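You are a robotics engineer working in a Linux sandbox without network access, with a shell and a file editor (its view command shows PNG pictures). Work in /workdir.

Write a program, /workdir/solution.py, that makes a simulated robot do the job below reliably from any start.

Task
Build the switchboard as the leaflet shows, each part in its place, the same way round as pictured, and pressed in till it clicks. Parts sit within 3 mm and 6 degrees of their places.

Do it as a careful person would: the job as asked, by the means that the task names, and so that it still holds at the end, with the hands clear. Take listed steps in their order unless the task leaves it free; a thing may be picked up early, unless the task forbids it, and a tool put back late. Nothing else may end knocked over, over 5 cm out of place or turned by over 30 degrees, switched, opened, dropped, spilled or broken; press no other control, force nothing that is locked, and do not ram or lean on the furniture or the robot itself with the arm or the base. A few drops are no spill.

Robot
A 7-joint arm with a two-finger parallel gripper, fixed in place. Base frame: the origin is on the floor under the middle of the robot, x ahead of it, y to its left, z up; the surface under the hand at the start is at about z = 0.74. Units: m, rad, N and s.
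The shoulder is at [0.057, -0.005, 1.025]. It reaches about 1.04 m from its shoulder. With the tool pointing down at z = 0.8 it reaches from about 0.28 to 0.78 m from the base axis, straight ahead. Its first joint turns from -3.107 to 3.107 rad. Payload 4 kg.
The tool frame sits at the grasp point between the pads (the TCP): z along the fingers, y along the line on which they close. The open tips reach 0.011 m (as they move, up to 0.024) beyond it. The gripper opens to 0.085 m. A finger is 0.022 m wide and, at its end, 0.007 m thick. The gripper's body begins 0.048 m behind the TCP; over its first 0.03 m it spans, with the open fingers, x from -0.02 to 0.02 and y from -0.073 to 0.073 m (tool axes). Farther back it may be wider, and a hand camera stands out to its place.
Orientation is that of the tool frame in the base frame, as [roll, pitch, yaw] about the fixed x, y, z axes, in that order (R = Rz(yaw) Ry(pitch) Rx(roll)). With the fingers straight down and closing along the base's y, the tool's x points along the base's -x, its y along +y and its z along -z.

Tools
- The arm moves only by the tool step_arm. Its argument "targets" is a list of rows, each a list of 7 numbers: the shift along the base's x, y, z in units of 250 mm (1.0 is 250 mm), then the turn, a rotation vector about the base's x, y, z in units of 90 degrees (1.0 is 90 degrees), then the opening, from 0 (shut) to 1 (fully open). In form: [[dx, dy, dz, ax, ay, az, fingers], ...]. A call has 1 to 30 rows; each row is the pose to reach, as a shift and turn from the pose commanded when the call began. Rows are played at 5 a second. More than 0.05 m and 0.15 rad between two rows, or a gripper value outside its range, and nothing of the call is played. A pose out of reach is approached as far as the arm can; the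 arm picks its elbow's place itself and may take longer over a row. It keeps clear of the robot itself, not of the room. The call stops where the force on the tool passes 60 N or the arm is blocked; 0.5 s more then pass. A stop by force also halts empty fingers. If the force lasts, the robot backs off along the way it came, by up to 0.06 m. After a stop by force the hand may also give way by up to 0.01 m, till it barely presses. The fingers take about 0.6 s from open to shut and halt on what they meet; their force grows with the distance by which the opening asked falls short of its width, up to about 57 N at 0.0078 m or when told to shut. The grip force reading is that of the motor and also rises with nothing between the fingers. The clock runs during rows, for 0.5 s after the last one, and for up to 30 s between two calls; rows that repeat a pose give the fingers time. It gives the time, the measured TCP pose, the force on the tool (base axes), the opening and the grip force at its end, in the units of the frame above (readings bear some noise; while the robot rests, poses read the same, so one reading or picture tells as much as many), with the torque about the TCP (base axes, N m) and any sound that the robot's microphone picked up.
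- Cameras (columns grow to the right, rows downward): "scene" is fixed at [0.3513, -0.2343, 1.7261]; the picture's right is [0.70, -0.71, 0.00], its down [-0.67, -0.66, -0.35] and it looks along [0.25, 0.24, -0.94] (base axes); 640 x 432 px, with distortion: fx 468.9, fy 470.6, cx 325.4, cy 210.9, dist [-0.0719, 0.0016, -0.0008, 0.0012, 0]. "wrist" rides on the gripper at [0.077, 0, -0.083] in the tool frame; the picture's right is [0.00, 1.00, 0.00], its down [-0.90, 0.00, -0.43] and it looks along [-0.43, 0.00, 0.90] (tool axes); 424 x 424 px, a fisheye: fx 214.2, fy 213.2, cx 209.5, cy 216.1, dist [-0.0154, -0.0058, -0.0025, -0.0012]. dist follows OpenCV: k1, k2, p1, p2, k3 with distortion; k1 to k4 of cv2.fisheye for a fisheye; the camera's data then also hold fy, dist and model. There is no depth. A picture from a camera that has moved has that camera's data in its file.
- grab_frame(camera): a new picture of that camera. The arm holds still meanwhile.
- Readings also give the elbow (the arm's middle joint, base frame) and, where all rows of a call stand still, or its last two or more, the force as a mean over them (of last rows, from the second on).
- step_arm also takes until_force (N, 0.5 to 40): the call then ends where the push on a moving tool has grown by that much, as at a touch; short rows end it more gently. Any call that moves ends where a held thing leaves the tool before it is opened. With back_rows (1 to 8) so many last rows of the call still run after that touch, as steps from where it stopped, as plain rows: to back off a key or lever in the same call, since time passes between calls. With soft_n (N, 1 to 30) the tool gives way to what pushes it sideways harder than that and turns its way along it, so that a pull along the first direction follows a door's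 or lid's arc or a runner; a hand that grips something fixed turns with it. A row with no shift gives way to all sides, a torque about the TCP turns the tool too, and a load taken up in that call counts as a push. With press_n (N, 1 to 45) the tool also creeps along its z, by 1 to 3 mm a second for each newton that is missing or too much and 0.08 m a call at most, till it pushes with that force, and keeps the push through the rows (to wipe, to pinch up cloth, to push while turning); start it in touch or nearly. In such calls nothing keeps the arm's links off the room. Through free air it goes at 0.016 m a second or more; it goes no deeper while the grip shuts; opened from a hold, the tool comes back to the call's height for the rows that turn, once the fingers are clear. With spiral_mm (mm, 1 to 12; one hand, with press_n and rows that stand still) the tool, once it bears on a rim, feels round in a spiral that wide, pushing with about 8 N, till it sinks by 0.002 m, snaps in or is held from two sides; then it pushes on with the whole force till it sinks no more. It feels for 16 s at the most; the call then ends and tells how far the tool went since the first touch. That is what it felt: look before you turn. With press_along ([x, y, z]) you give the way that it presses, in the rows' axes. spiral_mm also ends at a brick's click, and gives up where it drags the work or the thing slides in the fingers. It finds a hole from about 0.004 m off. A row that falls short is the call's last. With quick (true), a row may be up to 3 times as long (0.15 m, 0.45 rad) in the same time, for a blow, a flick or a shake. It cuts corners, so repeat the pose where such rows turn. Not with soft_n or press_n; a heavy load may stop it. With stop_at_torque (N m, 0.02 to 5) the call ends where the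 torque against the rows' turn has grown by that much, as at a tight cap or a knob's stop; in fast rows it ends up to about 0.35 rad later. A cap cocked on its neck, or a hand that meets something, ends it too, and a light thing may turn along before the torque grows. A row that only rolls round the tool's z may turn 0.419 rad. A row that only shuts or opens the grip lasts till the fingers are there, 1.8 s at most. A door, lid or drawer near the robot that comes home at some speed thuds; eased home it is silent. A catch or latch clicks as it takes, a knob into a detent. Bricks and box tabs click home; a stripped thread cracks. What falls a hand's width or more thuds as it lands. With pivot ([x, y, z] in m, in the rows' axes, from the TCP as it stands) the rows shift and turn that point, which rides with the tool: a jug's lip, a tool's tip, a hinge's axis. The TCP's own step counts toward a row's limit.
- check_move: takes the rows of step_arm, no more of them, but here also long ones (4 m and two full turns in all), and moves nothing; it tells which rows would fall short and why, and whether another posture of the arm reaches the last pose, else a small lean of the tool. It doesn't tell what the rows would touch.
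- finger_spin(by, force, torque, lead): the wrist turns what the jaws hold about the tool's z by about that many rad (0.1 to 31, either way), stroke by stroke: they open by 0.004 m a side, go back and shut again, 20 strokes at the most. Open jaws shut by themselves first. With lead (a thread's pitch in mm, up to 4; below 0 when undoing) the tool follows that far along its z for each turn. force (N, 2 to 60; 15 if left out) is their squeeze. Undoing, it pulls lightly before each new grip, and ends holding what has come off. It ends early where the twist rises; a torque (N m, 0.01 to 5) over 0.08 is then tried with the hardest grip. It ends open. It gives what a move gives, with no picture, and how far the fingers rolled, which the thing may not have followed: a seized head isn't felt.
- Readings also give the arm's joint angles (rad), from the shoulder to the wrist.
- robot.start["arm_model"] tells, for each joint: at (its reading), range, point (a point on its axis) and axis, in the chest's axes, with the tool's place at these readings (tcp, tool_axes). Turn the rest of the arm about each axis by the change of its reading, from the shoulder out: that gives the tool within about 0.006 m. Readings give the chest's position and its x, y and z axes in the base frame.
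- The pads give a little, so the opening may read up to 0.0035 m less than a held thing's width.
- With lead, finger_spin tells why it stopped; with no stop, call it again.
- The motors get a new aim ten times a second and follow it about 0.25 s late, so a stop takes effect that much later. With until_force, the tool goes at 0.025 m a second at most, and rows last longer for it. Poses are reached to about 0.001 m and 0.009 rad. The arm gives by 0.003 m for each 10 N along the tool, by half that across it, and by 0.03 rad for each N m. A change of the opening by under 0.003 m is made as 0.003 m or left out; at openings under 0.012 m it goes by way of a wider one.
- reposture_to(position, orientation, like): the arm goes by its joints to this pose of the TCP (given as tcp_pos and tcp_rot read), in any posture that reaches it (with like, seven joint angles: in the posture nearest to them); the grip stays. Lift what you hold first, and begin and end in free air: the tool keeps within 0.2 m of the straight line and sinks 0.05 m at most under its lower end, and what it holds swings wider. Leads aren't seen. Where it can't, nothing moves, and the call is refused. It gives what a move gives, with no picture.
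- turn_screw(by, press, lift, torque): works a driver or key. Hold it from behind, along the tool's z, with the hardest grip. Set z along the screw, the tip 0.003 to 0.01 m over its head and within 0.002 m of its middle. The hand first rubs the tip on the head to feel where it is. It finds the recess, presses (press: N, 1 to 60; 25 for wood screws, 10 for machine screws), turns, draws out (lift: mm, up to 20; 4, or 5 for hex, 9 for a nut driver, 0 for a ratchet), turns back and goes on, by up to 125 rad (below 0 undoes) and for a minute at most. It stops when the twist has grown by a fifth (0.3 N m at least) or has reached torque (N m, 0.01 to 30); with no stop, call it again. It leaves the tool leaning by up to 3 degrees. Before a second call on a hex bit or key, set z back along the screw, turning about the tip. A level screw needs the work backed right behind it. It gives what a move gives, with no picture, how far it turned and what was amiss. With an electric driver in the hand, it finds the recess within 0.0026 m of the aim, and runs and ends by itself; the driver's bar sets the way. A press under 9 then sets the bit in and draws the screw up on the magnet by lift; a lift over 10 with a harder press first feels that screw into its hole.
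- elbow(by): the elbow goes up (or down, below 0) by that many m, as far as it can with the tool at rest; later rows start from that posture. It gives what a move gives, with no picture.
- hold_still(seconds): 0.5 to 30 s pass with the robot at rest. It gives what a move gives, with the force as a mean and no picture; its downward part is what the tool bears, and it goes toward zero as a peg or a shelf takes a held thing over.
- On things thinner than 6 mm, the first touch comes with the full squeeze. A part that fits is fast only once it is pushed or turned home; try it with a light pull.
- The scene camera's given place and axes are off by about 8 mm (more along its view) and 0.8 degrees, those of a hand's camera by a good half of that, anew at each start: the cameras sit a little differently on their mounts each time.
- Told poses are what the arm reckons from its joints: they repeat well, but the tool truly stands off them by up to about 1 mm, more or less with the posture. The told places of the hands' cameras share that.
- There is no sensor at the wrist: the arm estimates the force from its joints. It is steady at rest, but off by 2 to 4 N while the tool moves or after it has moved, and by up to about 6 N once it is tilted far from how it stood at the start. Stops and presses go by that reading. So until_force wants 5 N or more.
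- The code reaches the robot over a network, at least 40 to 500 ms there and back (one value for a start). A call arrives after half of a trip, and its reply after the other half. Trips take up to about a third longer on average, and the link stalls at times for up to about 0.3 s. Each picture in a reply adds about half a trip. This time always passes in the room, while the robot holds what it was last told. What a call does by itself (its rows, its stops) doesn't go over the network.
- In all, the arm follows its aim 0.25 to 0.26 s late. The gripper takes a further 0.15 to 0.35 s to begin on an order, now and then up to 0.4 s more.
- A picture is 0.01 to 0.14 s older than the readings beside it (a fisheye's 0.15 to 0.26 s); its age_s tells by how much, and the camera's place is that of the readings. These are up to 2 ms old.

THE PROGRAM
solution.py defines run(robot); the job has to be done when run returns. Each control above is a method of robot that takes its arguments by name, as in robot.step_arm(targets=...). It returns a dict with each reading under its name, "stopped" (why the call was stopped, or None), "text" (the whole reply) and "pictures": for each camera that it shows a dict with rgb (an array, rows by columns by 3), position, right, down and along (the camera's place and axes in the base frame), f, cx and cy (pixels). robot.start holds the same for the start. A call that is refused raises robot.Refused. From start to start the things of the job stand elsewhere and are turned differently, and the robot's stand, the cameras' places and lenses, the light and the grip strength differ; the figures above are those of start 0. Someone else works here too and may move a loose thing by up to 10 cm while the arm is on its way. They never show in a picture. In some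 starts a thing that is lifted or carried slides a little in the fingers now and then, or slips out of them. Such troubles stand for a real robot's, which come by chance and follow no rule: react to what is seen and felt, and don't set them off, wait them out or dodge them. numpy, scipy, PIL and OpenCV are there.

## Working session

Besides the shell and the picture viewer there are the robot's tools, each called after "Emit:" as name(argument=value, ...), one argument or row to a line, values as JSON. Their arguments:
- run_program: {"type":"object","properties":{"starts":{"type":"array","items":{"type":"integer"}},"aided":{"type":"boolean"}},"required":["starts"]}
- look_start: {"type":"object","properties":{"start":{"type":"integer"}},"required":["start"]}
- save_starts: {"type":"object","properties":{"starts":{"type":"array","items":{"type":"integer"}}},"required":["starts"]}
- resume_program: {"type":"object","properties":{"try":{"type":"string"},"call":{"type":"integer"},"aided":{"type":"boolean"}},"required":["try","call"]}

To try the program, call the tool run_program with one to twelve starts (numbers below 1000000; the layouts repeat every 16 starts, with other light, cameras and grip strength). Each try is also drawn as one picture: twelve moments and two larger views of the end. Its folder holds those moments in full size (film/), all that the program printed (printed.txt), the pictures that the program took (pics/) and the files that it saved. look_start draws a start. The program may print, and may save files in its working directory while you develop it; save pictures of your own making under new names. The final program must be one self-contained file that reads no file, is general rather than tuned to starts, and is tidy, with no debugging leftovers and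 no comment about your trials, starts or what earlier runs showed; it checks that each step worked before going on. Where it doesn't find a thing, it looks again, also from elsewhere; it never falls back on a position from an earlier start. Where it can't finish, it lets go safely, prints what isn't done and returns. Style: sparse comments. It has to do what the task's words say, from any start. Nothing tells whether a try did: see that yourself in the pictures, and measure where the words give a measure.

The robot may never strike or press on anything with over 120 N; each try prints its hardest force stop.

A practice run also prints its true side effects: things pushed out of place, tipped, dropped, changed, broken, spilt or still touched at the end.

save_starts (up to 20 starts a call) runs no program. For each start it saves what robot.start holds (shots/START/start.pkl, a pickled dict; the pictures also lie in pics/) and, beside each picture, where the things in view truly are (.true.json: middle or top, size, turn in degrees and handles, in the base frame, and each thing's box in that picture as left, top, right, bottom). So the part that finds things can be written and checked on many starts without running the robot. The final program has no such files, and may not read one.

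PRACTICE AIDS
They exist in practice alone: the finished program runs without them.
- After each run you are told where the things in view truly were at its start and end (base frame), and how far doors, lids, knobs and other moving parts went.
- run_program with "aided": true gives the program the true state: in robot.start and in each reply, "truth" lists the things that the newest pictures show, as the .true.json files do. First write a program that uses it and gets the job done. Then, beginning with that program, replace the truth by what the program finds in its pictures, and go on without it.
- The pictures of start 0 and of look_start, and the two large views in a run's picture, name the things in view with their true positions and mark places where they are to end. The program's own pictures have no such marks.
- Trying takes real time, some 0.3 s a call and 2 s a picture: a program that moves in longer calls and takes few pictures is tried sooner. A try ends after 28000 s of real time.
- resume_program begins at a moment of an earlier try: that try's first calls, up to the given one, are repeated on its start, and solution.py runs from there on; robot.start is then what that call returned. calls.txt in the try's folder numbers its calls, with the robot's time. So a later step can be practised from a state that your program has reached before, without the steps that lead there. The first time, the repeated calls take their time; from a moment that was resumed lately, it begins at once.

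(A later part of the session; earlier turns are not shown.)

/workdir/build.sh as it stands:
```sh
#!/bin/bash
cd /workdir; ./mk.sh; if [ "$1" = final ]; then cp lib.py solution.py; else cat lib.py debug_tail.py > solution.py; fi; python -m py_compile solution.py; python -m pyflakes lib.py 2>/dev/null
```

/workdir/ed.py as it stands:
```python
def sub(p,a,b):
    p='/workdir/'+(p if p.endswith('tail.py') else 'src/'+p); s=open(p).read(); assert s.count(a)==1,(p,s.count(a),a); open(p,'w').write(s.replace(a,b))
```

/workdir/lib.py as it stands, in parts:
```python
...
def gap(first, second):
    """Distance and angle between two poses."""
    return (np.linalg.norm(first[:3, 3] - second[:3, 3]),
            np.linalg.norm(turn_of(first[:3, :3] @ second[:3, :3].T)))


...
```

```bash
cd /workdir/src; cat f_search.py g_routes.py
```

```text
# ---------------------------------------------------------------- finding the parts

def surface(things):
    """The heights of these things over the table."""
    heights = np.zeros(GROUND.shape[:2], np.float32)
    solids = [apply(thing.frame, np.vstack([solid.lower, solid.upper])) for thing in things
              for solid in thing.model.solids if not solid.thin]
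    for points in sorted(solids, key=lambda points: points[:, 2].max()):
        fill_map(heights, points, points[:, 2].max() - TABLE)
    return heights


def seeds(kinds, views, floor, area):
    """Spots of the floor where paints of these kinds show and nothing known explains them."""
    paints = sorted({solid.paint for kind in kinds for solid in MODELS[kind].solids})
    points = (GROUND + np.multiply.outer(floor + 12, Z))[::2, ::2].astype(np.float32)
    hits, looks = np.zeros((2, *points.shape[:2]), np.float32)
    for view in views:
        cells = view.cells(apply(view.back.astype(np.float32), points))
        hits += (view.seen & (view.likeness[paints].max((0, 1)) > view.usual + 5))[cells]
        looks += view.seen[cells]
    size = 1.5 if kinds[0] in SMALL else 12.0
    share = ndimage.gaussian_filter(hits / np.maximum(looks, 1) * area[::2, ::2], size)
    peaks = (share == ndimage.maximum_filter(share, int(3 * size) + 1)) & (share > 0.25)
    return points[peaks][np.argsort(-share[peaks])] - 12 * Z


def in_sight(eye, point, screen):
    """Whether the heights of the screen leave the line of sight free."""
    ray = point + np.outer(np.arange(20, 300, 6), (eye - point) / np.linalg.norm(eye - point))
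    ray = ray[ray[:, 2] < eye[2]]
    return (screen[map_cells(ray)] < ray[:, 2] - TABLE).all()


def best_views(views, point, screen, count=4):
    views = [view for view in views if view.seen[view.cells(spot(view.back, point))]
             and in_sight(view.frame[:3, 3], point, screen)]
    return sorted(views, key=lambda view: np.linalg.norm(view.frame[:3, 3] - point))[:count]


def polish(thing, views, others=(), level=False):
    """Fits the thing to the pictures' edges and notes how well it then matches."""
    spread = [4, 4, 0.5, 0.7, 0.7, 6] if level else [4, 4, 3, 4, 4, 6]
    reaches = (4, 3, 2, 1.5) if thing.kind in SMALL else (8, 6, 4, 3, 2, 1.5)
    motion, _, share = fit_edges([thing], views, pose(thing.middle), spread, reaches, others)
    thing.frame = motion @ thing.frame
    thing.share, thing.mean = share, evidence(thing.model, views, thing.frame[None])[1][0]
    thing.match = np.sqrt(share * max(thing.mean, 0))
    return thing.match


def way_round(thing, views, others=()):
    """Turns the thing's pose to where its marks and its body fit best; gives that turn."""
    merits = {}
    for angle in range(0, 360 // SYMMETRY.get(thing.kind, 1), 90 if thing.kind in WIDE else 180):
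        trial = Thing(thing.kind, thing.frame @ pose(axes=turn(Z, angle)))
        motion, _, share = fit_edges([trial], views, pose(thing.middle), [1] * 6, (2, 1.5), others)
        mean = evidence(thing.model, views, (motion @ trial.frame)[None])[1][0]
        merits[angle] = share + (0.3 if thing.kind == 'dimmer' else 1.0) * mean
    angle = max(merits, key=merits.get)
    thing.frame = thing.frame @ pose(axes=turn(Z, angle))
    thing.merits = merits
    return angle


def guesses(kind, views, place):
    """The most likely resting poses at this place."""
    frames = np.array([resting(kind, turn(Z, yaw) @ axes, place) for axes in attitudes(kind) for yaw in range(0, 360, 15)])
    totals = evidence(MODELS[kind], views, frames)[0].reshape(-1, 24)
    peaks = np.where(totals >= ndimage.maximum_filter1d(totals, 3, mode='wrap'), totals, -1e9).ravel()
    return totals.max(), frames[np.argsort(-peaks)[:8]]


def identify(kinds, views, place):
    """The kinds and poses that explain the pictures best around this place."""
    results = []
    starts = {kind: guesses(kind, views[:2], place) for kind in kinds}
    for kind in sorted(kinds, key=lambda kind: -starts[kind][0])[:4]:
        model, frames = MODELS[kind], starts[kind][1]
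        steps = [6, 6, 0, 0, 0, 8] if kind in SMALL else [12, 12, 0, 0, 0, 8]
        frames, totals = settle(model, views[:2], frames, steps, 2)
        again = guesses(kind, views[:3], np.r_[spot(frames[totals.argmax()], model.middle)[:2], place[2]])[1]
        frames, totals = settle(model, views[:3], np.vstack([frames[np.argsort(-totals)[:2]], again[:5]]), steps, 2)
        results.append((totals.max(), kind, frames[np.argsort(-totals)[:2]]))
    for _, kind, frames in sorted(results, key=lambda result: -result[0])[:2]:
        steps = [2, 2, 0, 0, 0, 4] if place[2] < TABLE + 2 else [3, 3, 4, 4, 4, 4]
        frames, totals = settle(MODELS[kind], views, frames, steps, 3)
        yield totals.max(), Thing(kind, frames[totals.argmax()])


def discover(kinds, views, known, room, floor, area, hints=()):
    """New things of these kinds in the area or at the hinted poses, the best matches first."""
    for view in views:
        view.explain(known)
    screens = [thing for thing in known if thing.kind == 'box']
    screen = np.maximum(cv2.dilate(room.cards, disc(5)), surface(known))
    margin = cv2.dilate(np.uint8(area), disc(4))
    found = []
    for thing in (Thing(hint.kind, hint.frame) for hint in hints if hint.kind in kinds):
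        near = best_views(views, np.r_[thing.middle[:2], thing.top], screen)
        fixed = [other for other in known if np.linalg.norm(other.middle - thing.middle) < 120]
        if near and polish(thing, near, fixed, come_to_rest(thing)) > 0.55:
            way_round(thing, near, fixed)
            found.append(thing)
    for place in seeds(kinds, views, floor, area)[:40 if kinds[0] in SMALL else 3]:
        near = best_views(views, place + 12 * Z, screen)
        if near and all(np.linalg.norm((place - thing.middle)[:2]) > 20 for thing in found if thing.match > 0.6):
            choices = [(total * polish(thing, near, screens, place[2] < TABLE + 2), thing)
                       for total, thing in identify(kinds, near, place)]
            thing = max(choices, key=lambda choice: choice[0])[1]
            if thing.match > 0.35 and margin[map_cells(thing.middle)]:
                way_round(thing, near, screens)
                found.append(thing)
    things = []
    for thing in sorted(found, key=lambda thing: -thing.match):
        if all(np.linalg.norm(thing.middle - other.middle) > 20 for other in things):
            things.append(thing)
    return things


def face_gland(box, views):
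    """Turns the pose of the box so that its cable gland is where the leaflet shows it."""
    def merit(frame):
        gland = Thing('gland', frame)
        near = best_views(views, gland.middle, surface([box]))
        return evidence(gland.model, near, frame[None])[1][0] if near else -1

    box.frame = max(box.frame, box.frame @ pose(axes=turn(Z, 180)), key=merit)


def come_to_rest(thing):
    """Makes the pose exact if the part lies on the bare table; tells whether it does."""
    axes = max(attitudes(thing.kind), key=lambda axes: axes[2] @ thing.frame[2, :3])
    if thing.kind not in SMALL or axes[2] @ thing.frame[2, :3] < 0.985:
        return False
    rest = resting(thing.kind, turn(Z, heading((thing.frame[:3, :3] @ axes.T)[:, 0])) @ axes, np.r_[thing.middle[:2], TABLE])
    level = abs(spot(rest, thing.model.middle)[2] - thing.middle[2]) < 3
    if level:
        thing.frame = rest
    return level


def refit(thing, view, others):
    """Corrects a part's pose from one close picture; tells whether the part is there."""
    level = come_to_rest(thing)
    moved = Thing(thing.kind, settle(thing.model, [view], thing.frame[None], [4, 4, 0, 0, 0, 5], 3)[0][0])
    choices = [Thing(thing.kind, thing.frame), moved]
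    for choice in choices:
        polish(choice, [view], others, level)
    if max(choice.match for choice in choices) < 0.65 and level:
        for _, choice in identify([thing.kind], [view], np.r_[moved.middle[:2], TABLE]):
            polish(choice, [view], others, level)
            choices.append(choice)
    best = max(choices, key=lambda choice: choice.match)
    way_round(best, [view], others)
    thing.frame, thing.match = nearest_pose(thing.kind, best.frame, thing.frame), best.match
    come_to_rest(thing)
    return best.match > 0.45


def refit_held(thing, view, tcp):
    """Corrects the pose of a part that may have slid or turned between the pads; tells whether it matches."""
    axes, choices = tcp[:3, :3], []
    for swing, handicap in (0, 0.0), (3 if thing.kind in SMALL else 1, 0.06):
        for frame in thing.frame, settle(thing.model, [view], thing.frame[None], [2, 0, 2, 0, swing, 0], 3, axes)[0][0]:
            choice = Thing(thing.kind, frame)
            motion, _, share = fit_edges([choice], [view], pose(spot(tcp, [0, 0, 15]), axes),
                                         [3, 0.3, 3, 0.15, 0.15 + 2 * swing, 0.15], (6, 4, 3, 2, 1.5))
            choice.frame, choice.match = motion @ frame, share - handicap
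            choices.append(choice)
    best = max(choices, key=lambda choice: choice.match)
    way_round(best, [view])
    thing.frame, thing.match = best.frame, best.match
    return best.match > 0.3


# ---------------------------------------------------------------- getting about

def clearance(heights, poses, points):
    """How far the points stay over the heights at each pose of the tool."""
    world = apply(np.float32(poses), np.float32(points))
    return (world[..., 2] - heights[map_cells(world)]).min(1)


class Obstacles:
    def __init__(self, room, things, target=None):
        self.room = room
        self.heights = np.maximum(room.heights, surface(things))
        if target is not None:
            under = np.zeros_like(self.heights)
            fill_map(under, apply(target.frame, target.model.vertices), target.top - TABLE + 10)
            self.heights[self.heights < under] = 0
        self.close = cv2.dilate(self.heights, disc(1)) + TABLE
        self.wide = cv2.dilate(self.heights, disc(4)) + TABLE

    def elbow_room(self, height):
        """For each spot: how far it is to anything of this height, or to the table's edge."""
        return cv2.distanceTransform(np.uint8((self.heights < height) & self.room.open), cv2.DIST_L2, 3) * CELL

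    def room_for_hand(self, poses, opening):
        pads, rest = hand_points(round(opening))
        return (clearance(self.close, poses, pads) > 1.5) & (clearance(self.wide, poses, rest) > 4)

    def room_to_pass(self, poses, opening, load):
        """Like room_for_hand, with wider margins away from both ends of the way."""
        pads, rest = hand_points(round(opening))
        pads = np.vstack([pads, load])
        middle = np.linalg.norm(poses[:, None, :3, 3] - poses[[0, -1], :3, 3], axis=2).min(1) > 30
        return (clearance(self.close, poses[1:], np.vstack([pads, rest])).min() > 1
                and not (middle & (clearance(self.wide, poses, np.vstack([pads, rest])) < 8)).any())

    def room_for_arm(self, kinematics, joints):
        points = kinematics.forward(joints)[1]
        links = np.concatenate([np.linspace(points[:, a], points[:, b], 7, axis=1) for a, b in ((1, 3), (3, 5))], 1)
        return ((links[..., 2] - self.room.around[map_cells(links)]).min(1) > 55) & (np.hypot(*points[:, 5, :2].T) > 270)


def blend(start, goal, place, share, spin):
    (yaw, lean), last_lean = yaw_and_lean(start), yaw_and_lean(goal)[1]
    return pose(place, turn(Z, yaw + spin * share) @ turn(lean + (last_lean - lean) * share) @ DOWN)


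class Pilot:
    """Finds ways for the hand through free air and takes them."""

    def __init__(self, arm):
        self.arm, self.kinematics = arm, arm.kinematics
        self.box = None

    def ways(self, start, goal, loaded):
        """Lists of corners with their shares of the turn, the cheapest first. A load keeps off the box."""
        first, last = start[:3, 3], goal[:3, 3]
        detours = [[], [(460, (first[1] + last[1]) / 2)]]
        if loaded:
            near, far = (spot(self.box, [135, y, 0])[:2] for y in (-120, 120))
            detours += [[near], [far], [near, far], [far, near]]
        short = wrap(yaw_and_lean(goal)[0] - yaw_and_lean(start)[0])
        ways = []
        for rise, detour in product((0, 30, 70, 130, 200), detours):
            level = max(first[2], last[2], min(max(first[2], last[2]) + rise, 1060))
            ends = [np.r_[end[:2] * (1 - 0.4 * (level - end[2]) / 700 * (np.hypot(*end[:2]) > 700)), level] for end in (first, last)]
            places = np.array([first, ends[0], *[(*corner, level) for corner in detour], ends[1], last])
            lengths = np.linalg.norm(np.diff(places, axis=0), axis=1)
            cost = lengths.sum() + rise
            if loaded:
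                local = apply(inverse(self.box), np.linspace(places[:-1], places[1:], 20).reshape(-1, 3))
                cost += 5 * lengths @ (np.abs(local[:, :2]) < [110, 95]).all(1).reshape(20, -1).mean(0)
            along = np.r_[0, np.cumsum(lengths[1:-1] + 1)]
            for spin in short, short - np.copysign(360, short):
                ways.append((cost + abs(spin), spin, places, np.r_[0, along / along[-1], 1]))
                for stop in range(1, len(places) - 1):
                    ways.append((cost + 1.5 * abs(spin) + 60, spin, np.insert(places, stop, places[stop], 0),
                                 np.float64(np.arange(len(places) + 1) > stop)))
        return [way[1:] for way in sorted(ways, key=lambda way: way[0])]

    def route(self, start, joints, goal, obstacles, load, then):
        opening = self.arm.width if len(load) else self.arm.opening
        hopeless = {}
        for spin, places, shares in self.ways(start, goal, len(load) > 0):
            if hopeless.get(spin, 0) > 12:
                continue
            stops = [blend(start, goal, place, share, spin) for place, share in zip(places, shares)]
            legs = [(a, b, spin * change) for a, b, change in zip(stops, stops[1:], np.diff(shares)) if not np.allclose(a, b)]
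            legs = legs or [(start, goal, 0)]
            dense = np.array([start, *chain(*[line(a, b, 18, change) for a, b, change in legs])])
            if obstacles.room_to_pass(dense, opening, load):
                rows = list(chain(*[[*line(a, b, 40, change), b] for a, b, change in legs]))
                postures = self.kinematics.follow(joints, rows + list(then))
                if postures is not None and obstacles.room_for_arm(self.kinematics, postures).all():
                    return rows
                hopeless[spin] = hopeless.get(spin, 0) + 1
        return None

    def travel(self, goal, obstacles, load=np.zeros((0, 3)), then=()):
        """Goes to the goal in a posture from which the arm can go on through the further poses."""
        arm = self.arm
        tidy = len(load) or abs(arm.joints[2]) < 1.0 or gap(arm.aim, goal)[0] < 100
        rows = self.route(arm.aim, arm.joints, goal, obstacles, load, then) if tidy else None
        if rows is None:
            place = 470, np.clip(goal[1, 3] / 2, obstacles.room.right + 330, 200), 1010
            hub = pose(place, tool_axes(np.clip((yaw_and_lean(goal)[0] - heading(goal[:2, 3])) % 360, 50, 310) + heading(place)))
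            for swivel in 0.0, 0.5, -0.5, 1.0:
                joints, usable = self.kinematics.solve(hub[None], swivel)
                rows = self.route(hub, joints[0], goal, obstacles, load, then) if usable[0] else None
                if rows is not None:
                    break
            upright = (pose(place, tool_axes(yaw)) for yaw in (yaw_and_lean(arm.aim)[0], 180))
            way_up = rows and next(filter(None, (self.route(arm.aim, arm.joints, top, obstacles, load, ()) for top in upright)), None)
            if not way_up:
                raise Trouble('no way there')
            arm.play(way_up)
            arm.reposture(hub, joints[0])
        arm.play(rows)
        if gap(goal, arm.tcp)[0] > 1.6 or gap(goal, arm.tcp)[1] > 1:
            arm.move(goal)

    def effort(self, poses, obstacles):
        """How awkward each pose is for the arm; infinite where it is out of reach."""
        efforts = np.full(len(poses), np.inf)
        for swivel in 0.0, 0.5, -0.5:
            todo = np.nonzero(np.isinf(efforts))[0]
            if len(todo):
                joints, usable = self.kinematics.solve(poses[todo], swivel)
                usable &= obstacles.room_for_arm(self.kinematics, joints) & (np.abs(joints[:, [4, 6]]) < 2.85).all(1)
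                strain = (4 * abs(swivel) + 6 * np.maximum(0.7 - joints[:, 3], 0) + 6 * np.maximum(0.5 - joints[:, 5], 0)
                          + 3 * np.maximum(np.abs(joints[:, [4, 6]]) - 2.2, 0).sum(1))
                efforts[todo[usable]] = strain[usable]
        return efforts
```

```bash
cd /workdir/src; cat h_grips.py; cat ../debug_tail.py ../dev.py ../tr.sh ../mk.sh ../ed.py
```

```text
# ---------------------------------------------------------------- choosing grips

class Grip:
    """A pose of the tool in a part's frame: the pads close across a point and reach a depth beyond it."""

    def __init__(self, point, across, approach, depth, width, spare, cost, fits=False, skew=False):
        self.tool = pose(np.add(point, (depth - tip(width)) * approach), np.c_[np.cross(across, approach), across, approach])
        self.width, self.opening = width, width + spare
        self.cost, self.fits, self.skew = cost, fits, skew


@cache
def grips(kind):
    """Grips on opposite faces of a part; those with which it can be put in its place fit."""
    if kind in PLATES:
        width, depth, columns = (33.0, 3.0, [1]) if kind == 'frame' else (25.8, 0.5, [1, -1])
        return [Grip((WIDE_COLUMN * column, 0, 4), side * Y, -Z, depth, width, 13, 0, True) for column in columns for side in (1, -1)]
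    if kind == 'knob':
        pinches = [((0, 0, 8), turn(Z, angle) @ Y, -Z, 24.0, 0) for angle in range(0, 180, 30)] + [((0, 0, 7.5), Z, X, 15.0, 2)]
        depths = 4, 1
    else:
        pinches = [((0, 0, 26), Y, -Z, 44.3, 0), ((0, 0, 26), X, -Z, 44.3 if kind in WIDE else 21.7, 1)]
        pinches += [((0, 0, 17), Z, X, 34.0, 2)] * (kind != 'dimmer')
        depths = 8, 5, 2.5, 0
    return [Grip(point, side * across, turn(across, angle) @ approach, depth, width, spare,
                 cost + 0.25 * max(5 - depth, 0) + (spare < 10) * 2, cost == 0 and angle == 0 and depth in (4, 5))
            for point, across, approach, width, cost in pinches for side in (1, -1)
            for angle in range(0, 360, 10) for depth in depths for spare in (14, 7)]


def skew_grips(thing):
    """Grips from any side, which only serve to carry a part as it lies."""
    model, result = thing.model, []
    for yaw, tilt, roll in product(range(0, 360, 10), range(-55, 56, 10), (0, -12, 12)):
        side, across, approach = (thing.frame[:3, :3].T @ tool_axes(yaw, tilt) @ turn(X, roll)).T
        skew = np.degrees(np.arccos(min(np.abs(across).max(), 1))) * (thing.kind != 'knob') + abs(roll)
        reach = model.vertices @ across
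        point = model.middle + ((reach.max() + reach.min()) / 2 - model.middle @ across) * across
        for depth, shift in product((4, 0, -4), (0, -6, 6)):
            cost = 3 + (skew / 12) ** 2 + (4 - depth) / 3 + abs(shift) / 4
            result.append(Grip(point + shift * side, across, approach, depth, 2 * round(np.ptp(reach) / 2), 9, cost, skew=True))
    return result


def touches(thing):
    """Poses of the shut fingers with their lowest point on top of a part."""
    top = spot(inverse(thing.frame), np.r_[thing.middle[:2], thing.top])
    result = []
    for yaw, tilt, roll in product(range(0, 360, 15), range(-50, 51, 10), range(-40, 41, 10)):
        axes = tool_axes(yaw, tilt) @ turn(X, roll)
        side, across, approach = (thing.frame[:3, :3].T @ axes).T
        lift = np.sign(axes[2].round(2))
        result.append(Grip(top + 11 * lift[0] * side + 7 * lift[1] * across, across, approach, 0, 0, 0, 0))
    return result


def backed_off(grasp, share=1.0):
    """A pose on the way by which the hand comes to a grasp and leaves it."""
    up = Z - grasp[..., :3, 1] * grasp[..., 2:3, 1]
    result = grasp.copy()
    result[..., :3, 3] += share * (45 * up - 25 * grasp[..., :3, 2])
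    return result


class Planner:
    """Chains grips and resting poses on a free spot of the table till a part can be put in its place."""

    def __init__(self, pilot):
        self.pilot = pilot
        self.failed = []

    def costs(self, options, frame, obstacles, choice=True):
        """The cost of each grip on a part at this pose; infinite where the hand doesn't get there."""
        grasps = frame @ np.array([grip.tool for grip in options])
        lean = np.degrees(np.arccos(np.clip(-grasps[:, 2, 2], -1, 1)))
        costs = np.array([grip.cost for grip in options]) + (lean / 30) ** 2 + np.maximum(-grasps[:, 2, 0], 0)
        stretch = np.linalg.norm(grasps[:, :3, 3] - WRIST_LENGTH * grasps[:, :3, 2] - self.pilot.kinematics.points[1], axis=1)
        sizes = np.array([(grip.width, grip.opening) for grip in options])
        usable = (lean < 57) & ((np.abs(grasps[:, 2, 1]) < 0.5) | (sizes[:, 0] == 0)) & (stretch < 750) & choice
        for share, column in (0, 1), (0, 0), (0.15, 1), (0.35, 1), (0.65, 1), (1, 1):
            for size in set(sizes[usable, column]):
                group = np.nonzero(usable & (sizes[:, column] == size))[0]
                usable[group] = obstacles.room_for_hand(backed_off(grasps[group], share), size)
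        if usable.any():
            ends = np.vstack([grasps[usable], backed_off(grasps[usable])])
            costs[usable] += self.pilot.effort(ends, obstacles).reshape(2, -1).max(0)
        for grasp in self.failed:
            costs += 6 * ((np.linalg.norm(grasps[:, :3, 3] - grasp[:3, 3], axis=1) < 15)
                          & (np.einsum('nab,ab->n', grasps[:, :3, :3], grasp[:3, :3]) > 2.9))
        return np.where(usable, costs, np.inf)

    def free_spot(self, obstacles):
        """A clear spot of the table before the box."""
        reach = np.hypot(GROUND[..., 0], GROUND[..., 1])
        merit = (np.minimum(obstacles.elbow_room(3), 65) - 0.08 * np.linalg.norm(GROUND - spot(self.pilot.box, [0, -150, 0]), axis=2)
                 - np.maximum(400 - reach, 0) - np.maximum(reach - 620, 0))
        return GROUND[np.unravel_index(merit.argmax(), merit.shape)].astype(float)

    def resting_poses(self, kind, ways, obstacles):
        place = self.free_spot(obstacles)
        return [resting(kind, turn(Z, yaw) @ axes, place) for axes in ways for yaw in range(0, 360, 45)]

    def plan(self, thing, seat, obstacles):
        """The next grip, the pose to bring the part to, and whether that is its place; or None."""
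        kind, options = thing.kind, grips(thing.kind)
        here = self.costs(options, thing.frame, obstacles)
        count = SYMMETRY.get(kind, 1)
        seats = [seat @ pose(axes=turn(Z, 360 * i / count)) for i in range(count)]
        bare = Obstacles(obstacles.room, [])
        fitting = np.array([grip.fits for grip in options])
        last = np.array([self.costs(options, frame, bare, fitting) for frame in seats])
        # The camera sees most of the board from its sides, and keeps clear of things on the left from the right.
        last += [[1 - (frame @ grip.tool)[1, 0] ** 2 + 0.3 * (frame @ grip.tool)[1, 0] if grip.fits else 0 for grip in options]
                 for frame in seats]
        if np.isfinite(here + last).any():
            goal, best = np.unravel_index((here + last).argmin(), last.shape)
            return options[best], seats[goal], True
        if kind in PLATES:
            return None
        if np.isinf(here).all():
            return self.fetch(thing, obstacles)
        rests = self.resting_poses(kind, attitudes(kind)[:3], obstacles)
        roomy = np.array([grip.opening - grip.width > 10 or np.isfinite(cost) for grip, cost in zip(options, here)])
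        there = np.array([self.costs(options, frame, obstacles, roomy) for frame in rests])
        onward = last.min(0)
        for _ in range(3):
            through = there + (there + onward).min(1)[:, None] + 10
            onward = np.minimum(onward, through.min(0))
        goal, best = np.unravel_index((here + through).argmin(), through.shape)
        return (options[best], rests[goal], False) if np.isfinite(here[best] + through[goal, best]) else self.fetch(thing, obstacles)

    def fetch(self, thing, obstacles):
        """A plan that brings a part to a free spot as it lies."""
        options = grips(thing.kind) + skew_grips(thing)
        here = self.costs(options, thing.frame, obstacles)
        rests = self.resting_poses(thing.kind, [thing.frame[:3, :3]], obstacles)
        total = here + [self.costs(options, frame, obstacles, here < here.min() + 2) for frame in rests]
        goal, best = np.unravel_index(total.argmin(), total.shape)
        return (options[best], rests[goal], False) if np.isfinite(total.min()) else self.drag(thing, obstacles)

    def drag(self, thing, obstacles):
        """A plan that slides a part into the open under a fingertip."""
        options = touches(thing)
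        here = self.costs(options, thing.frame, obstacles)
        shifts = np.array([turn(Z, angle) @ X * length for angle in range(0, 360, 15) for length in (40, 70, 100)])
        ends = thing.middle + shifts
        merits = (np.minimum(obstacles.elbow_room(60), 110) + np.minimum(obstacles.elbow_room(3), 50))[map_cells(ends)]
        merits -= 0.6 * np.maximum(np.hypot(ends[:, 0], ends[:, 1]) - 720, 0)
        core = apply(thing.frame, 0.85 * thing.model.points + 0.15 * thing.model.middle)
        for shift in shifts[np.argsort(-merits)[:36]]:
            if np.isfinite(here.min()) and not obstacles.heights[map_cells(np.linspace(core, core + shift, 10))].any():
                total = here
                for share in 0.3, 0.6, 1:
                    total = total + self.costs(options, shifted(thing.frame, share * shift), obstacles, np.isfinite(total))
                if np.isfinite(total.min()):
                    return options[total.argmin()], shifted(thing.frame, shift), False
        return None


import pickle, time, traceback
MAXS=4
def _instrument():
    import functools
    G=globals(); out=open('trace.txt','w'); pk=open('log.pkl','wb'); depth=[0]; S={}
    def say(*a): print(f"{S.get('t',0):6.1f}",' '*depth[0]+' '.join(str(x) for x in a),file=out,flush=True)
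    def fmt(x):
        if isinstance(x,Thing): return f'<{x.kind} {x.middle.round(1).tolist()} up{x.frame[2,:3].round(2).tolist()} yaw {heading(x.frame[:,0]):.0f} m {getattr(x,"match",0):.2f}>'
        if isinstance(x,Grip): return f'<grip {"xyz"[np.abs(x.tool[:3,1]).argmax()]} w{x.width} o{x.opening} c{x.cost:.1f}{" skew"*x.skew}>'
        if isinstance(x,np.ndarray) and x.shape==(4,4):
            y,l=yaw_and_lean(x) if x[2,2]<-0.3 else (heading(x[:,0]),x[2,:3]*10)
            return f'[{x[0,3]:.1f},{x[1,3]:.1f},{x[2,3]:.1f} y{y:.0f} l{l[0]:.0f},{l[1]:.0f}]'
        if isinstance(x,tuple): return ' '.join(fmt(y) for y in x)
        if isinstance(x,(bool,int,float,str,np.bool_)) or x is None: return str(x)
        return ''
    def wrap_(owner,name,after=None,entry=True):
        f=getattr(owner,name) if owner else G[name]
        @functools.wraps(f)
        def g(*a,**k):
            args=fmt(a)
            if entry: say(name,args)
            depth[0]+=1; t0=time.process_time()
            try: r=f(*a,**k)
            except Trouble as e:
                depth[0]-=1; say(name,'!!',type(e).__name__,e); raise
            depth[0]-=1
            if after: say(name,'' if entry else args,'->',fmt(r),after(*a),f'({time.process_time()-t0:.1f}s)')
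            return r
        if owner: setattr(owner,name,g)
        else: G[name]=g
    st=lambda arm,*a:f'tcp {fmt(arm.tcp)} F {arm.force.round().tolist()} w {arm.width:.1f} clicks {arm.clicks} q {arm.joints.round(1).tolist()} {arm.stopped[:60]}'
    for n in 'feel','push','fingers','reposture': wrap_(Arm,n,st,False)
    wrap_(Pilot,'travel',lambda p,*a:st(p.arm),False)
    for n in 'pick','lay','drag','insert','press','search','put_down': wrap_(Job,n)
    wrap_(Job,'choose',lambda *a:'',False); wrap_(Job,'aim',lambda j,*a:'hand '+fmt(j.held)+' tcp '+fmt(j.arm.tcp),False)
    wrap_(Job,'take_stock',lambda j,*a:'\n'+'\n'.join('          '+fmt(t)+truth(t) for t in j.others()),False)
    def truth(t):
        T=[u for u in S.get('all',{}).values() if t.kind.split()[0] in u['name'] and (t.kind=='knob')==('knob' in u['name'])]
        if not T: return ''
        u=min(T,key=lambda u:np.linalg.norm(np.array(u['centre'])*1e3-t.middle))
        return f" TRUE d {(np.array(u['centre'])*1e3-t.middle).round(1).tolist()} yaw {u['yaw']} tilt {u['tilt']}"
    def keep(tag):
        def after(t,v,*a):
            pickle.dump(dict(tag=tag,kind=t.kind,frame=t.frame,n=S['n'],before=S['before'],others=[(o.kind,o.frame) for o in S['job'].others(t)]),pk); pk.flush()
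            return fmt(t)+f' pic {S["n"]}'+truth(t)+' '+str({k:round(float(m),2) for k,m in S.get('merits',{}).items()})
        return after
    for n in 'refit','refit_held':
        def pre(f):
            def g(t,*a): S['before']=t.frame; return f(t,*a)
            return g
        G[n]=pre(G[n]); wrap_(None,n,keep(n),False)
    wr=G['way_round']
    def way(t,*a): r=wr(t,*a); S['merits']=getattr(t,'merits',{}); return r
    G['way_round']=way
    read=Arm.read
    def rd(self,reply):
        S['t']=reply.get('time_s',0)
        for row in reply.get('text','').splitlines():
            if row.startswith('heard'): say('##',row)
        if reply.get('stopped') and 'as much as was asked' not in reply['stopped']: say('## stopped',reply['stopped'][:200])
        read(self,reply)
    Arm.read=rd
    look=Job.look
    def lk(self):
        S['job']=self; v=look(self); S['n']=S.get('n',-1)+1; r=S['reply']; p=dict(r['pictures']['wrist']); p['rgb']=cv2.imencode('.jpg',p['rgb'],[1,97])[1]
        pickle.dump(dict(tag='pic',n=S['n'],t=S['t'],pic=p,tcp=self.arm.tcp,opening=self.arm.width,joints=self.arm.joints,truth=r.get('truth'),error=self.mount.error,doubt=self.mount.doubt),pk); pk.flush()
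        return v
    Job.look=lk
    tour=Job.tour
    def tr(self,*a): S['keep']=70; return tour(self,*a)
    Job.tour=tr
    ch=Job.choose
    def c2(self,*a): S['keep']=0; return ch(self,*a)
    Job.choose=c2
    se=Job.search
    def s2(self):
        S['ns']=S.get('ns',0)+1
        if S['ns']>MAXS: raise SystemExit('too many searches')
        return se(self)
    Job.search=s2
    run0=G['run']
    def run1(robot):
        t0=time.time(); gf=robot.grab_frame
        def grab(**k):
            reply=S['reply']=gf(**k)
            if reply.get('truth'):
                S['all']={k:u for k,u in S.get('all',{}).items() if S['t']-k[0]<S.get('keep',0)}
                S['all'].update({(S['t'],i):u for i,u in enumerate(reply['truth'])})
            return reply
        robot.grab_frame=grab
        try: run0(robot)
        except SystemExit as e: print(e)
        except Exception: print(traceback.format_exc()[-700:])
        print(f'robot {S["t"]:.0f}s real {time.time()-t0:.0f}s cpu {time.process_time():.0f}s pics {S.get("n")}')
    G['run']=run1
_instrument()
from lib import *
import data,pickle,time
np.set_printoptions(precision=2,suppress=True,linewidth=200)
KIND={'module frame':'frame','cover plate':'cover','light switch module':'switch','bell push module':'bell push','pilot lamp module':'lamp','fuse module':'fuse','fan dimmer module':'dimmer','socket module':'socket','dimmer knob':'knob'}
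def draw(view,things,f=3,half=None,size=None):
    im=cv2.resize(np.clip((view.rgb[...,::-1]/255.)**0.75*290,0,255).astype(np.uint8),None,fx=f,fy=f,interpolation=cv2.INTER_CUBIC)
    for t in things:
        P=view.back@t.frame
        pts,found,across,w=view.match(t.model,P,1.5)
        u=(view.pixels(apply(P,pts))+0.5)*f-0.5
        for (x,y),k in zip(u.round().astype(int),w): cv2.circle(im,(int(x),int(y)),1,(0,255,0) if k>0.3 else (0,0,255),-1)
    if half:
        m=((view.pixels(spot(view.back,things[0].middle))+0.5)*f).astype(int).clip(0,424*f-1); im=cv2.copyMakeBorder(im,half,half,half,half,0)[m[1]:m[1]+2*half,m[0]:m[0]+2*half]
    if size: im=cv2.resize(im,(size,size),interpolation=cv2.INTER_AREA)
    return im
def sheet(T,n,name='v/a.png'):
    T=list(T)
    while len(T)%n: T.append(T[0]*0)
    cv2.imwrite(name,np.vstack([np.hstack(T[i:i+n]) for i in range(0,len(T),n)]))
def truths(L):
    out={}
    for l in L:
        for t in l['truth'] or []:
            if t['name'] in KIND: out[(t['name'],)+tuple(np.round(np.array(t['centre'][:2])/0.015).astype(int))]=t
    res=[]
    for t in out.values():
        if all(np.linalg.norm(np.subtract(t['centre'],o['centre']))>0.005 for o in res): res.append(t)
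    return res
def views(s,tags,cal=None):
    L=data.load(s); m=Mount(L[1]['pic'],L[1]['tcp'])
    if cal is not None: m.error=cal; m.doubt=4
    return L,m,[View(l['pic'],l['opening'],m) for l in L if l['tag'] in tags]
def log(run):
    P,R={},[]
    with open(f'/workdir/runs/{run}/log.pkl','rb') as f:
        while True:
            try: e=pickle.load(f)
            except Exception: break
            if e['tag']=='pic': P[e['n']]=e
            else: R.append(e)
    return P,R
def lview(e,error=None,doubt=None):
    p=dict(e['pic']); p['rgb']=cv2.imdecode(p['rgb'],1)
    m=Mount(p,e['tcp']); m.error=e['error'] if error is None else error; m.doubt=doubt or e['doubt']
    v=View(p,e['opening'],m); v.m=m; v.tcp=e['tcp']; return v
def row(T): return np.r_[T[:3,3],turn_of(T[:3,:3])]
#!/bin/bash
# usage: tr.sh run t0 t1 [grep -v pattern]
awk -v a=$2 -v b=$3 '{ if ($1 ~ /^[0-9.]+$/) t=$1+0; if (t>=a && t<=b) print }' runs/$1/trace.txt | grep -vE "${4:-travel|fingers|^  +<(box|cover|knob|lamp|fuse|socket|dimmer|bell|frame)}" | sed -E -e 's/ q \[[^]]*\]//' -e 's/-> None//' -e 's/\([0-9.]+s\)//' -e 's/stopped in row 1: the force on the tool changed by as much a/TOUCH/' -e 's/-0\.0\b/0/g' -e 's/\.0([], ])/\1/g' -e 's/up\[-?0, -?0, 1\] //g' -e 's/(refit(_held)?) <[^>]*>/\1/' -e 's/ l-?0,-?0\]/]/g' -e 's/  +/ /g' | cut -c1-230
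#!/bin/bash
cd /workdir; cat src/[a-z]_*.py > lib.py
def sub(p,a,b):
    p='/workdir/'+(p if p.endswith('tail.py') else 'src/'+p); s=open(p).read(); assert s.count(a)==1,(p,s.count(a),a); open(p,'w').write(s.replace(a,b))
```

```bash
cd /workdir/src; cat i_job.py
```

```text
# ---------------------------------------------------------------- the job

# The leaflet's steps in their order, with each part's place in the frame of the box.
STEPS = [('frame', (0, 0, 37)),
         *[('switch', (column, ROW, 25)) for column in COLUMNS],
         ('dimmer', (WIDE_COLUMN, ROW, 25)),
         ('bell push', (COLUMNS[2], -ROW, 25)), ('fuse', (COLUMNS[1], -ROW, 25)), ('lamp', (COLUMNS[0], -ROW, 25)),
         ('socket', (WIDE_COLUMN, -ROW, 25)), ('switch', (COLUMNS[3], -ROW, 25)),
         ('cover', (0, 0, 45)),
         ('knob', (WIDE_COLUMN, ROW, 57))]
# Heights over its place: where a part is looked at, where it first meets the board, and where it is well entered.
DESCENTS = {'frame': (30, 8, 4), 'cover': (35, 15, 10.5), 'knob': (30, 10, 4)}
MODULE_DESCENT = 47, 20, 12
HOME = pose((450, 30, 1020), tool_axes(180))


class Lost(Trouble):
    """A part is not where it was last seen."""


def lies_in(thing, seat):
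    """Whether a part has entered its place the right way round."""
    seat = nearest_pose(thing.kind, seat, thing.frame)
    shift = thing.frame[:3, 3] - seat[:3, 3]
    return np.hypot(*shift[:2]) < 4 and shift[2] < DESCENTS.get(thing.kind, MODULE_DESCENT)[2] and gap(thing.frame, seat)[1] < 12


class Job:
    def __init__(self, robot):
        self.robot, self.arm = robot, Arm(robot)
        self.pilot = Pilot(self.arm)
        self.planner = Planner(self.pilot)
        self.mount = Mount(robot.start['pictures']['wrist'], self.arm.tcp)
        self.room = None
        self.board, self.loose = [], []
        self.held = self.in_hand = None
        self.surveys = self.done = self.presses = 0

    def others(self, thing=None):
        return [other for other in self.board + self.loose if other is not thing]

    def obstacles(self, target=None):
        return Obstacles(self.room, self.others(target), target if target is not self.held else None)

    def seat(self):
        return self.board[0].frame @ pose(STEPS[self.done][1])

    def look(self):
        reply = self.robot.grab_frame(camera='wrist')
        self.arm.listen(reply)
        return View(reply['pictures']['wrist'], self.arm.width, self.mount)

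    def tour(self, stations):
        """Pictures from those of the camera's places, yaws and tilts that the arm gets to."""
        views, obstacles = [], self.obstacles()
        for place, yaw, tilt in stations:
            axes = tool_axes(yaw, tilt)
            goal = pose(place - axes @ self.mount.told[:3, 3], axes)
            lowest = apply(goal, np.vstack(hand_points(round(FULL_OPENING))))[:, 2].min()
            try:
                self.pilot.travel(shifted(goal, Z * max(TABLE + TALLEST + 12 - lowest, 0)), obstacles)
                views.append(self.look())
            except Trouble as trouble:
                print('no picture from one place:', trouble)
        return views

    def view_table(self):
        """Two rows of pictures along the table, each time from other places."""
        change = (0, 1, -1)[self.surveys % 3]
        self.surveys += 1
        ys = np.linspace(self.room.right + 150, 400 + 30 * change, 5)
        places = [(min(730, np.sqrt(800 ** 2 - y * y)) - 30 * abs(change), y) for y in ys]
        places += [(480 + 40 * change, y) for y in np.linspace(ys[-1], ys[0], 4)]
        return self.tour([(np.array([x, y, TABLE + 310 - 20 * abs(change)]), 180 + heading((700, y)) + 30 * change, -10)
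                          for x, y in places])

    def view_box(self):
        rim = spot(self.pilot.box, [0, 0, 45])
        return self.tour([(rim - 220 * tool_axes(yaw, tilt) @ turn(Y, -37) @ Z, yaw, tilt)
                          for yaw, tilt in ((90, 20), (130, -25), (180, -20), (230, 10), (280, -20), (310, 20))])

    def prepare(self):
        """Maps the room, and finds the box, the camera's true place and the parts."""
        self.arm.reposture(HOME, self.arm.kinematics.solve(HOME[None], 0.0)[0][0])
        views = [self.look()]
        self.room = Room(views)
        for _ in range(3):
            views = views[:1] + self.view_table()
            self.room = Room(views)
            boxes = discover(['box'], views, [], self.room, np.zeros_like(self.room.heights), self.room.open)
            if boxes:
                break
        else:
            raise Trouble('the box was not found')
        box = Thing('box', pose((*boxes[0].frame[:2, 3], TABLE), turn(Z, heading(boxes[0].frame[:, 0]))))
        self.pilot.box = box.frame
        close = self.view_box()
        views += close
        self.mount.calibrate(box, close + views[:1])
        for view in views:
            view.mount(self.mount)
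        face_gland(box, views)
        self.pilot.box, self.board, self.room = box.frame, [box], Room(views)
        self.take_stock(views)

    def take_stock(self, views):
        """Finds the parts that are not yet built in, and measures what else is on the table."""
        room, wanted = self.room, [kind for kind, _ in STEPS[self.done:]]
        hints = self.loose + [Thing(wanted[0], shifted(self.seat(), Z * height)) for height in (1, 7)]
        self.loose = []
        for kind in (kind for kind in PLATES if kind in wanted):
            self.loose += discover([kind], views, self.others(), room, surface(self.board) + 8, room.open, hints)[:1]
        floor = surface(self.others())
        found = discover([kind for kind in SMALL if kind in wanted], views, self.others(), room, floor,
                         (room.low | (floor > 0)) & (GROUND[..., 1] < 520), hints)
        for thing in found:
            if sum(other.kind == thing.kind for other in self.loose) < wanted.count(thing.kind):
                come_to_rest(thing)
                self.loose.append(thing)
        room.measure(views, self.others())

    def rise(self):
        with suppress(Trouble):
            if self.arm.tcp[2, 3] < TABLE + 120:
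                self.arm.play(line(self.arm.aim, backed_off(self.arm.aim), 20))

    def search(self):
        self.rise()
        self.arm.fingers(FULL_OPENING)
        self.take_stock(self.view_table() + self.view_box())

    def locate(self, thing):
        """Takes a close look at a loose part and corrects its pose."""
        view, others = self.look(), self.others(thing)
        view.explain(others)
        near = [other for other in others if np.linalg.norm(other.middle - thing.middle) < 150]
        if not refit(thing, view, near):
            self.loose.remove(thing)
            raise Lost(f'the {thing.kind} is no longer there')

    def reach(self, thing, grip):
        """Brings the fingers to a part; False if a closer look calls for another plan."""
        arm = self.arm
        if abs(arm.opening - grip.opening) > 1:
            arm.fingers(grip.opening)
        planned = thing.frame @ grip.tool
        self.pilot.travel(backed_off(planned), self.obstacles(thing), then=[planned])
        self.locate(thing)
        grasp = thing.frame @ grip.tool
        distance, angle = gap(grasp, planned)
        if distance > 12 or angle > 15:
            return False
        if distance > 2 and np.isinf(self.planner.costs([grip], thing.frame, self.obstacles(thing))[0]):
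            return False
        arm.play([backed_off(grasp, share) for share in (0.9, 0.6)])
        if grip.width and arm.feel(grasp) and gap(grasp, arm.tcp)[0] > 3:
            self.planner.failed.append(grasp)
            self.withdraw()
            raise Lost(f'something is in the way to the {thing.kind}')
        return True

    def withdraw(self):
        self.arm.play([backed_off(self.arm.aim, share) for share in (0.3, 0.6, 1)])

    def pick(self, thing, grip):
        """Grips a part and lifts it; False if a closer look calls for another plan."""
        arm = self.arm
        if not self.reach(thing, grip):
            return False
        grasp = thing.frame @ grip.tool
        try:
            self.locate(thing)
            distance, angle = gap(thing.frame @ grip.tool, grasp)
            if distance > 4 or angle > 10:
                return False
            arm.fingers(0)
            if not (0.6 * grip.width if grip.skew else grip.width - 4.5) < arm.width < grip.width + 3:
                arm.fingers(grip.opening)
                self.planner.failed.append(grasp)
                raise Lost(f'the grip on the {thing.kind} failed')
            self.in_hand = inverse(arm.tcp) @ thing.frame
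            self.in_hand[1, 3] = inverse(grip.tool)[1, 3]
            self.held, arm.holding = thing, True
            return True
        finally:
            self.withdraw()

    def carry(self, goal, then):
        load = apply(self.in_hand, self.held.model.points[::3])
        self.pilot.travel(goal, self.obstacles(self.held), load, [then])

    def lay(self, rest, opening):
        """Puts the held part down at a resting pose."""
        arm, goal = self.arm, rest @ inverse(self.in_hand)
        self.carry(backed_off(goal), goal)
        arm.play([backed_off(goal, share) for share in (0.6, 0.3)])
        arm.feel(shifted(goal, -Z))
        self.let_go(opening).frame = rest
        self.withdraw()

    def let_go(self, opening):
        thing, self.held = self.held, None
        self.arm.fingers(opening)
        return thing

    def drag(self, thing, grip, goal):
        """Slides a part over the table under the shut fingers."""
        arm, shift = self.arm, goal[:3, 3] - thing.frame[:3, 3]
        if not self.reach(thing, grip):
            return
        try:
            arm.feel(shifted(thing.frame @ grip.tool, -2 * Z), 5)
            arm.push(8, line(arm.aim, shifted(arm.aim, shift), 6))
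            thing.frame = shifted(thing.frame, shift)
        finally:
            self.withdraw()

    def aim(self, seat):
        """From one picture of the held part over the board: its place, and the tool's pose that puts it there."""
        arm, thing, view = self.arm, self.held, self.look()
        fixed = self.board[1:] or self.board
        thing.frame = arm.tcp @ self.in_hand
        view.explain(self.others(thing))
        if not refit_held(thing, view, arm.tcp):
            raise Trouble(f'the {thing.kind} does not sit well in the fingers')
        self.in_hand = inverse(arm.tcp) @ thing.frame
        motion = fit_edges(fixed, [view], seat, [1.5, 1.5, 0.5, 0.1, 0.1, 0.3], (3, 2, 1.5), [thing])[0]
        seat = nearest_pose(thing.kind, motion @ seat, thing.frame)
        return seat, seat @ inverse(self.in_hand)

    def insert(self, seat, grip):
        """Lowers the held part into its place and lets it go."""
        arm, kind = self.arm, self.held.kind
        hover, entry, entered = DESCENTS.get(kind, MODULE_DESCENT)
        goal = seat @ inverse(self.in_hand)
        for attempt in range(5):
            self.carry(shifted(goal, Z * hover), goal)
            seen, goal = self.aim(seat)
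            distance, angle = gap(shifted(goal, Z * hover), arm.tcp)
            if abs(goal[:3, 1] @ seat[:3, 0]) > 0.5 and kind != 'knob' or goal[2, 2] > -0.9:
                break
            if distance > 10 or angle > 8:
                continue
            arm.play([shifted(goal, Z * height) for height in (hover - 5, (hover + entry) / 2, entry + 5, entry + 5)])
            arm.feel(goal)
            if arm.tcp[2, 3] - goal[2, 3] > entered:
                arm.push(10, **{'spiral_mm': 4} if attempt > 1 and kind != 'cover' else {'soft_n': 1})
            if arm.tcp[2, 3] - goal[2, 3] <= entered:
                self.let_go(min(grip.opening, grip.width + 6.5)).frame = seen
                arm.play([shifted(arm.aim, Z * height) for height in (12, 30)])
                return
            arm.play([shifted(arm.aim, Z * height) for height in (5, 25)])
        raise Trouble(f'the {kind} does not go in')

    def press(self, thing):
        """Presses on top of a part till it clicks, and makes sure that it has gone down."""
        arm = self.arm
        opening, top = (20, 32) if thing.kind == 'dimmer' else (0, min(thing.model.high[2], 33.6))
        yaw = heading(thing.frame[:, 0]) if thing.kind != 'knob' else yaw_and_lean(arm.aim)[0]
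        yaw += 180 * (abs(wrap(yaw_and_lean(arm.aim)[0] - yaw)) > 90)
        goal = pose(spot(thing.frame, [0, 0, top + tip(opening)]), tool_axes(yaw))
        arm.fingers(opening)
        self.pilot.travel(shifted(goal, Z * 30), self.obstacles(), then=[goal])
        try:
            arm.play([shifted(goal, Z * 16)])
            arm.feel(shifted(goal, -Z))
            self.presses += 1
            for force in 20, 32, 45, None:
                if force:
                    arm.push(force, [arm.aim] * 9, soft_n=1)
                else:
                    arm.send([shifted(arm.aim, -Z * depth) for depth in (1, 2, 3, 3)])
                height = arm.tcp[2, 3] - goal[2, 3]
                if arm.clicks and height < 2.5:
                    return
            if self.presses < 2 or abs(height + 0.5) > 1:
                raise Lost(f'the {thing.kind} did not click')
            print(f'the {thing.kind} is fully down, but no click was heard')
        finally:
            arm.play([shifted(goal, Z * height) for height in (10, 40)])

    def choose(self, kind, seat):
        """The part to move next and the plan for it; this may be a part that is in the way."""
        parts = sorted((thing for thing in self.loose if thing.kind == kind),
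                       key=lambda thing: (thing.match < 0.55, thing.top < TABLE + 46, np.hypot(*thing.middle[:2])))
        if not parts:
            raise Lost(f'no {kind} was found')
        for thing in parts:
            if plan := self.planner.plan(thing, seat, self.obstacles(thing)):
                return thing, *plan
        for other in sorted(self.loose, key=lambda other: np.linalg.norm(other.middle - parts[0].middle))[1:4]:
            if other.kind in SMALL and (plan := self.planner.fetch(other, self.obstacles(other))):
                return other, *plan
        raise Lost(f'the {kind} is out of reach')

    def advance(self, kind, seat):
        """Makes one move towards having a part of this kind in its place; tells whether it is there."""
        thing = next((thing for thing in self.loose if thing.kind == kind and lies_in(thing, seat)), None)
        if thing is None or self.presses > 2:
            self.presses = self.arm.clicks = 0
            thing, grip, goal, final = self.choose(kind, seat)
            if not grip.width:
                self.drag(thing, grip, goal)
                return False
            if not self.pick(thing, grip):
                return False
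            if not final:
                self.lay(goal, grip.opening)
                return False
            self.insert(goal, grip)
        else:
            thing.frame = nearest_pose(kind, seat, thing.frame)
        self.press(thing)
        thing.frame = nearest_pose(kind, seat, thing.frame)
        self.loose.remove(thing)
        self.board.append(thing)
        return True

    def put_down(self):
        """Frees the hand of what it holds, on a clear spot of the table."""
        if self.held is not None and self.arm.holding:
            axes = (self.arm.tcp @ self.in_hand)[:3, :3]
            for rest in self.planner.resting_poses(self.held.kind, [axes], self.obstacles(self.held)):
                try:
                    return self.lay(rest, min(self.arm.width + 12, FULL_OPENING))
                except Trouble as trouble:
                    print('could not put it down there:', trouble)
                    if not self.arm.holding:
                        break
        with suppress(Trouble):
            if self.arm.holding:
                self.arm.feel(shifted(self.arm.aim, Z * (TABLE + 30 - self.arm.aim[2, 3])))
        if self.held is not None:
            self.let_go(self.arm.width + 7)

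    def build(self):
        for kind, _ in STEPS:
            self.presses = self.arm.clicks = 0
            for _ in range(20):
                try:
                    if self.advance(kind, self.seat()):
                        break
                except Trouble as trouble:
                    print('trying again:', trouble)
                    self.put_down()
                    self.search()
            else:
                raise Trouble(f'the {kind} could not be built in')
            print(f'{kind}: clicked in')
            self.done += 1


def run(robot):
    job = Job(robot)
    try:
        job.prepare()
        job.build()
    except Trouble as trouble:
        print('stopped:', trouble)
    if job.done < len(STEPS):
        print('not done:', ', '.join(kind for kind, _ in STEPS[job.done:]))
    with suppress(Trouble):
        job.pilot.travel(HOME, job.obstacles())
```

```bash
cd /workdir; python - <<'E'
from ed import sub
sub('f_search.py',"""            choice.frame, choice.match = motion @ frame, share - handicap
            choices.append(choice)
""","""            choice.frame, choice.match = motion @ frame, share - handicap
            if not swing or gap(choice.frame, thing.frame)[1] > 1.5 * swing:
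                choices.append(choice)
""")
E
./build.sh; free -m
```

```text
               total        used        free      shared  buff/cache   available
Mem:            3984         308        3478          13         422        3676
Swap:              0           0           0
```

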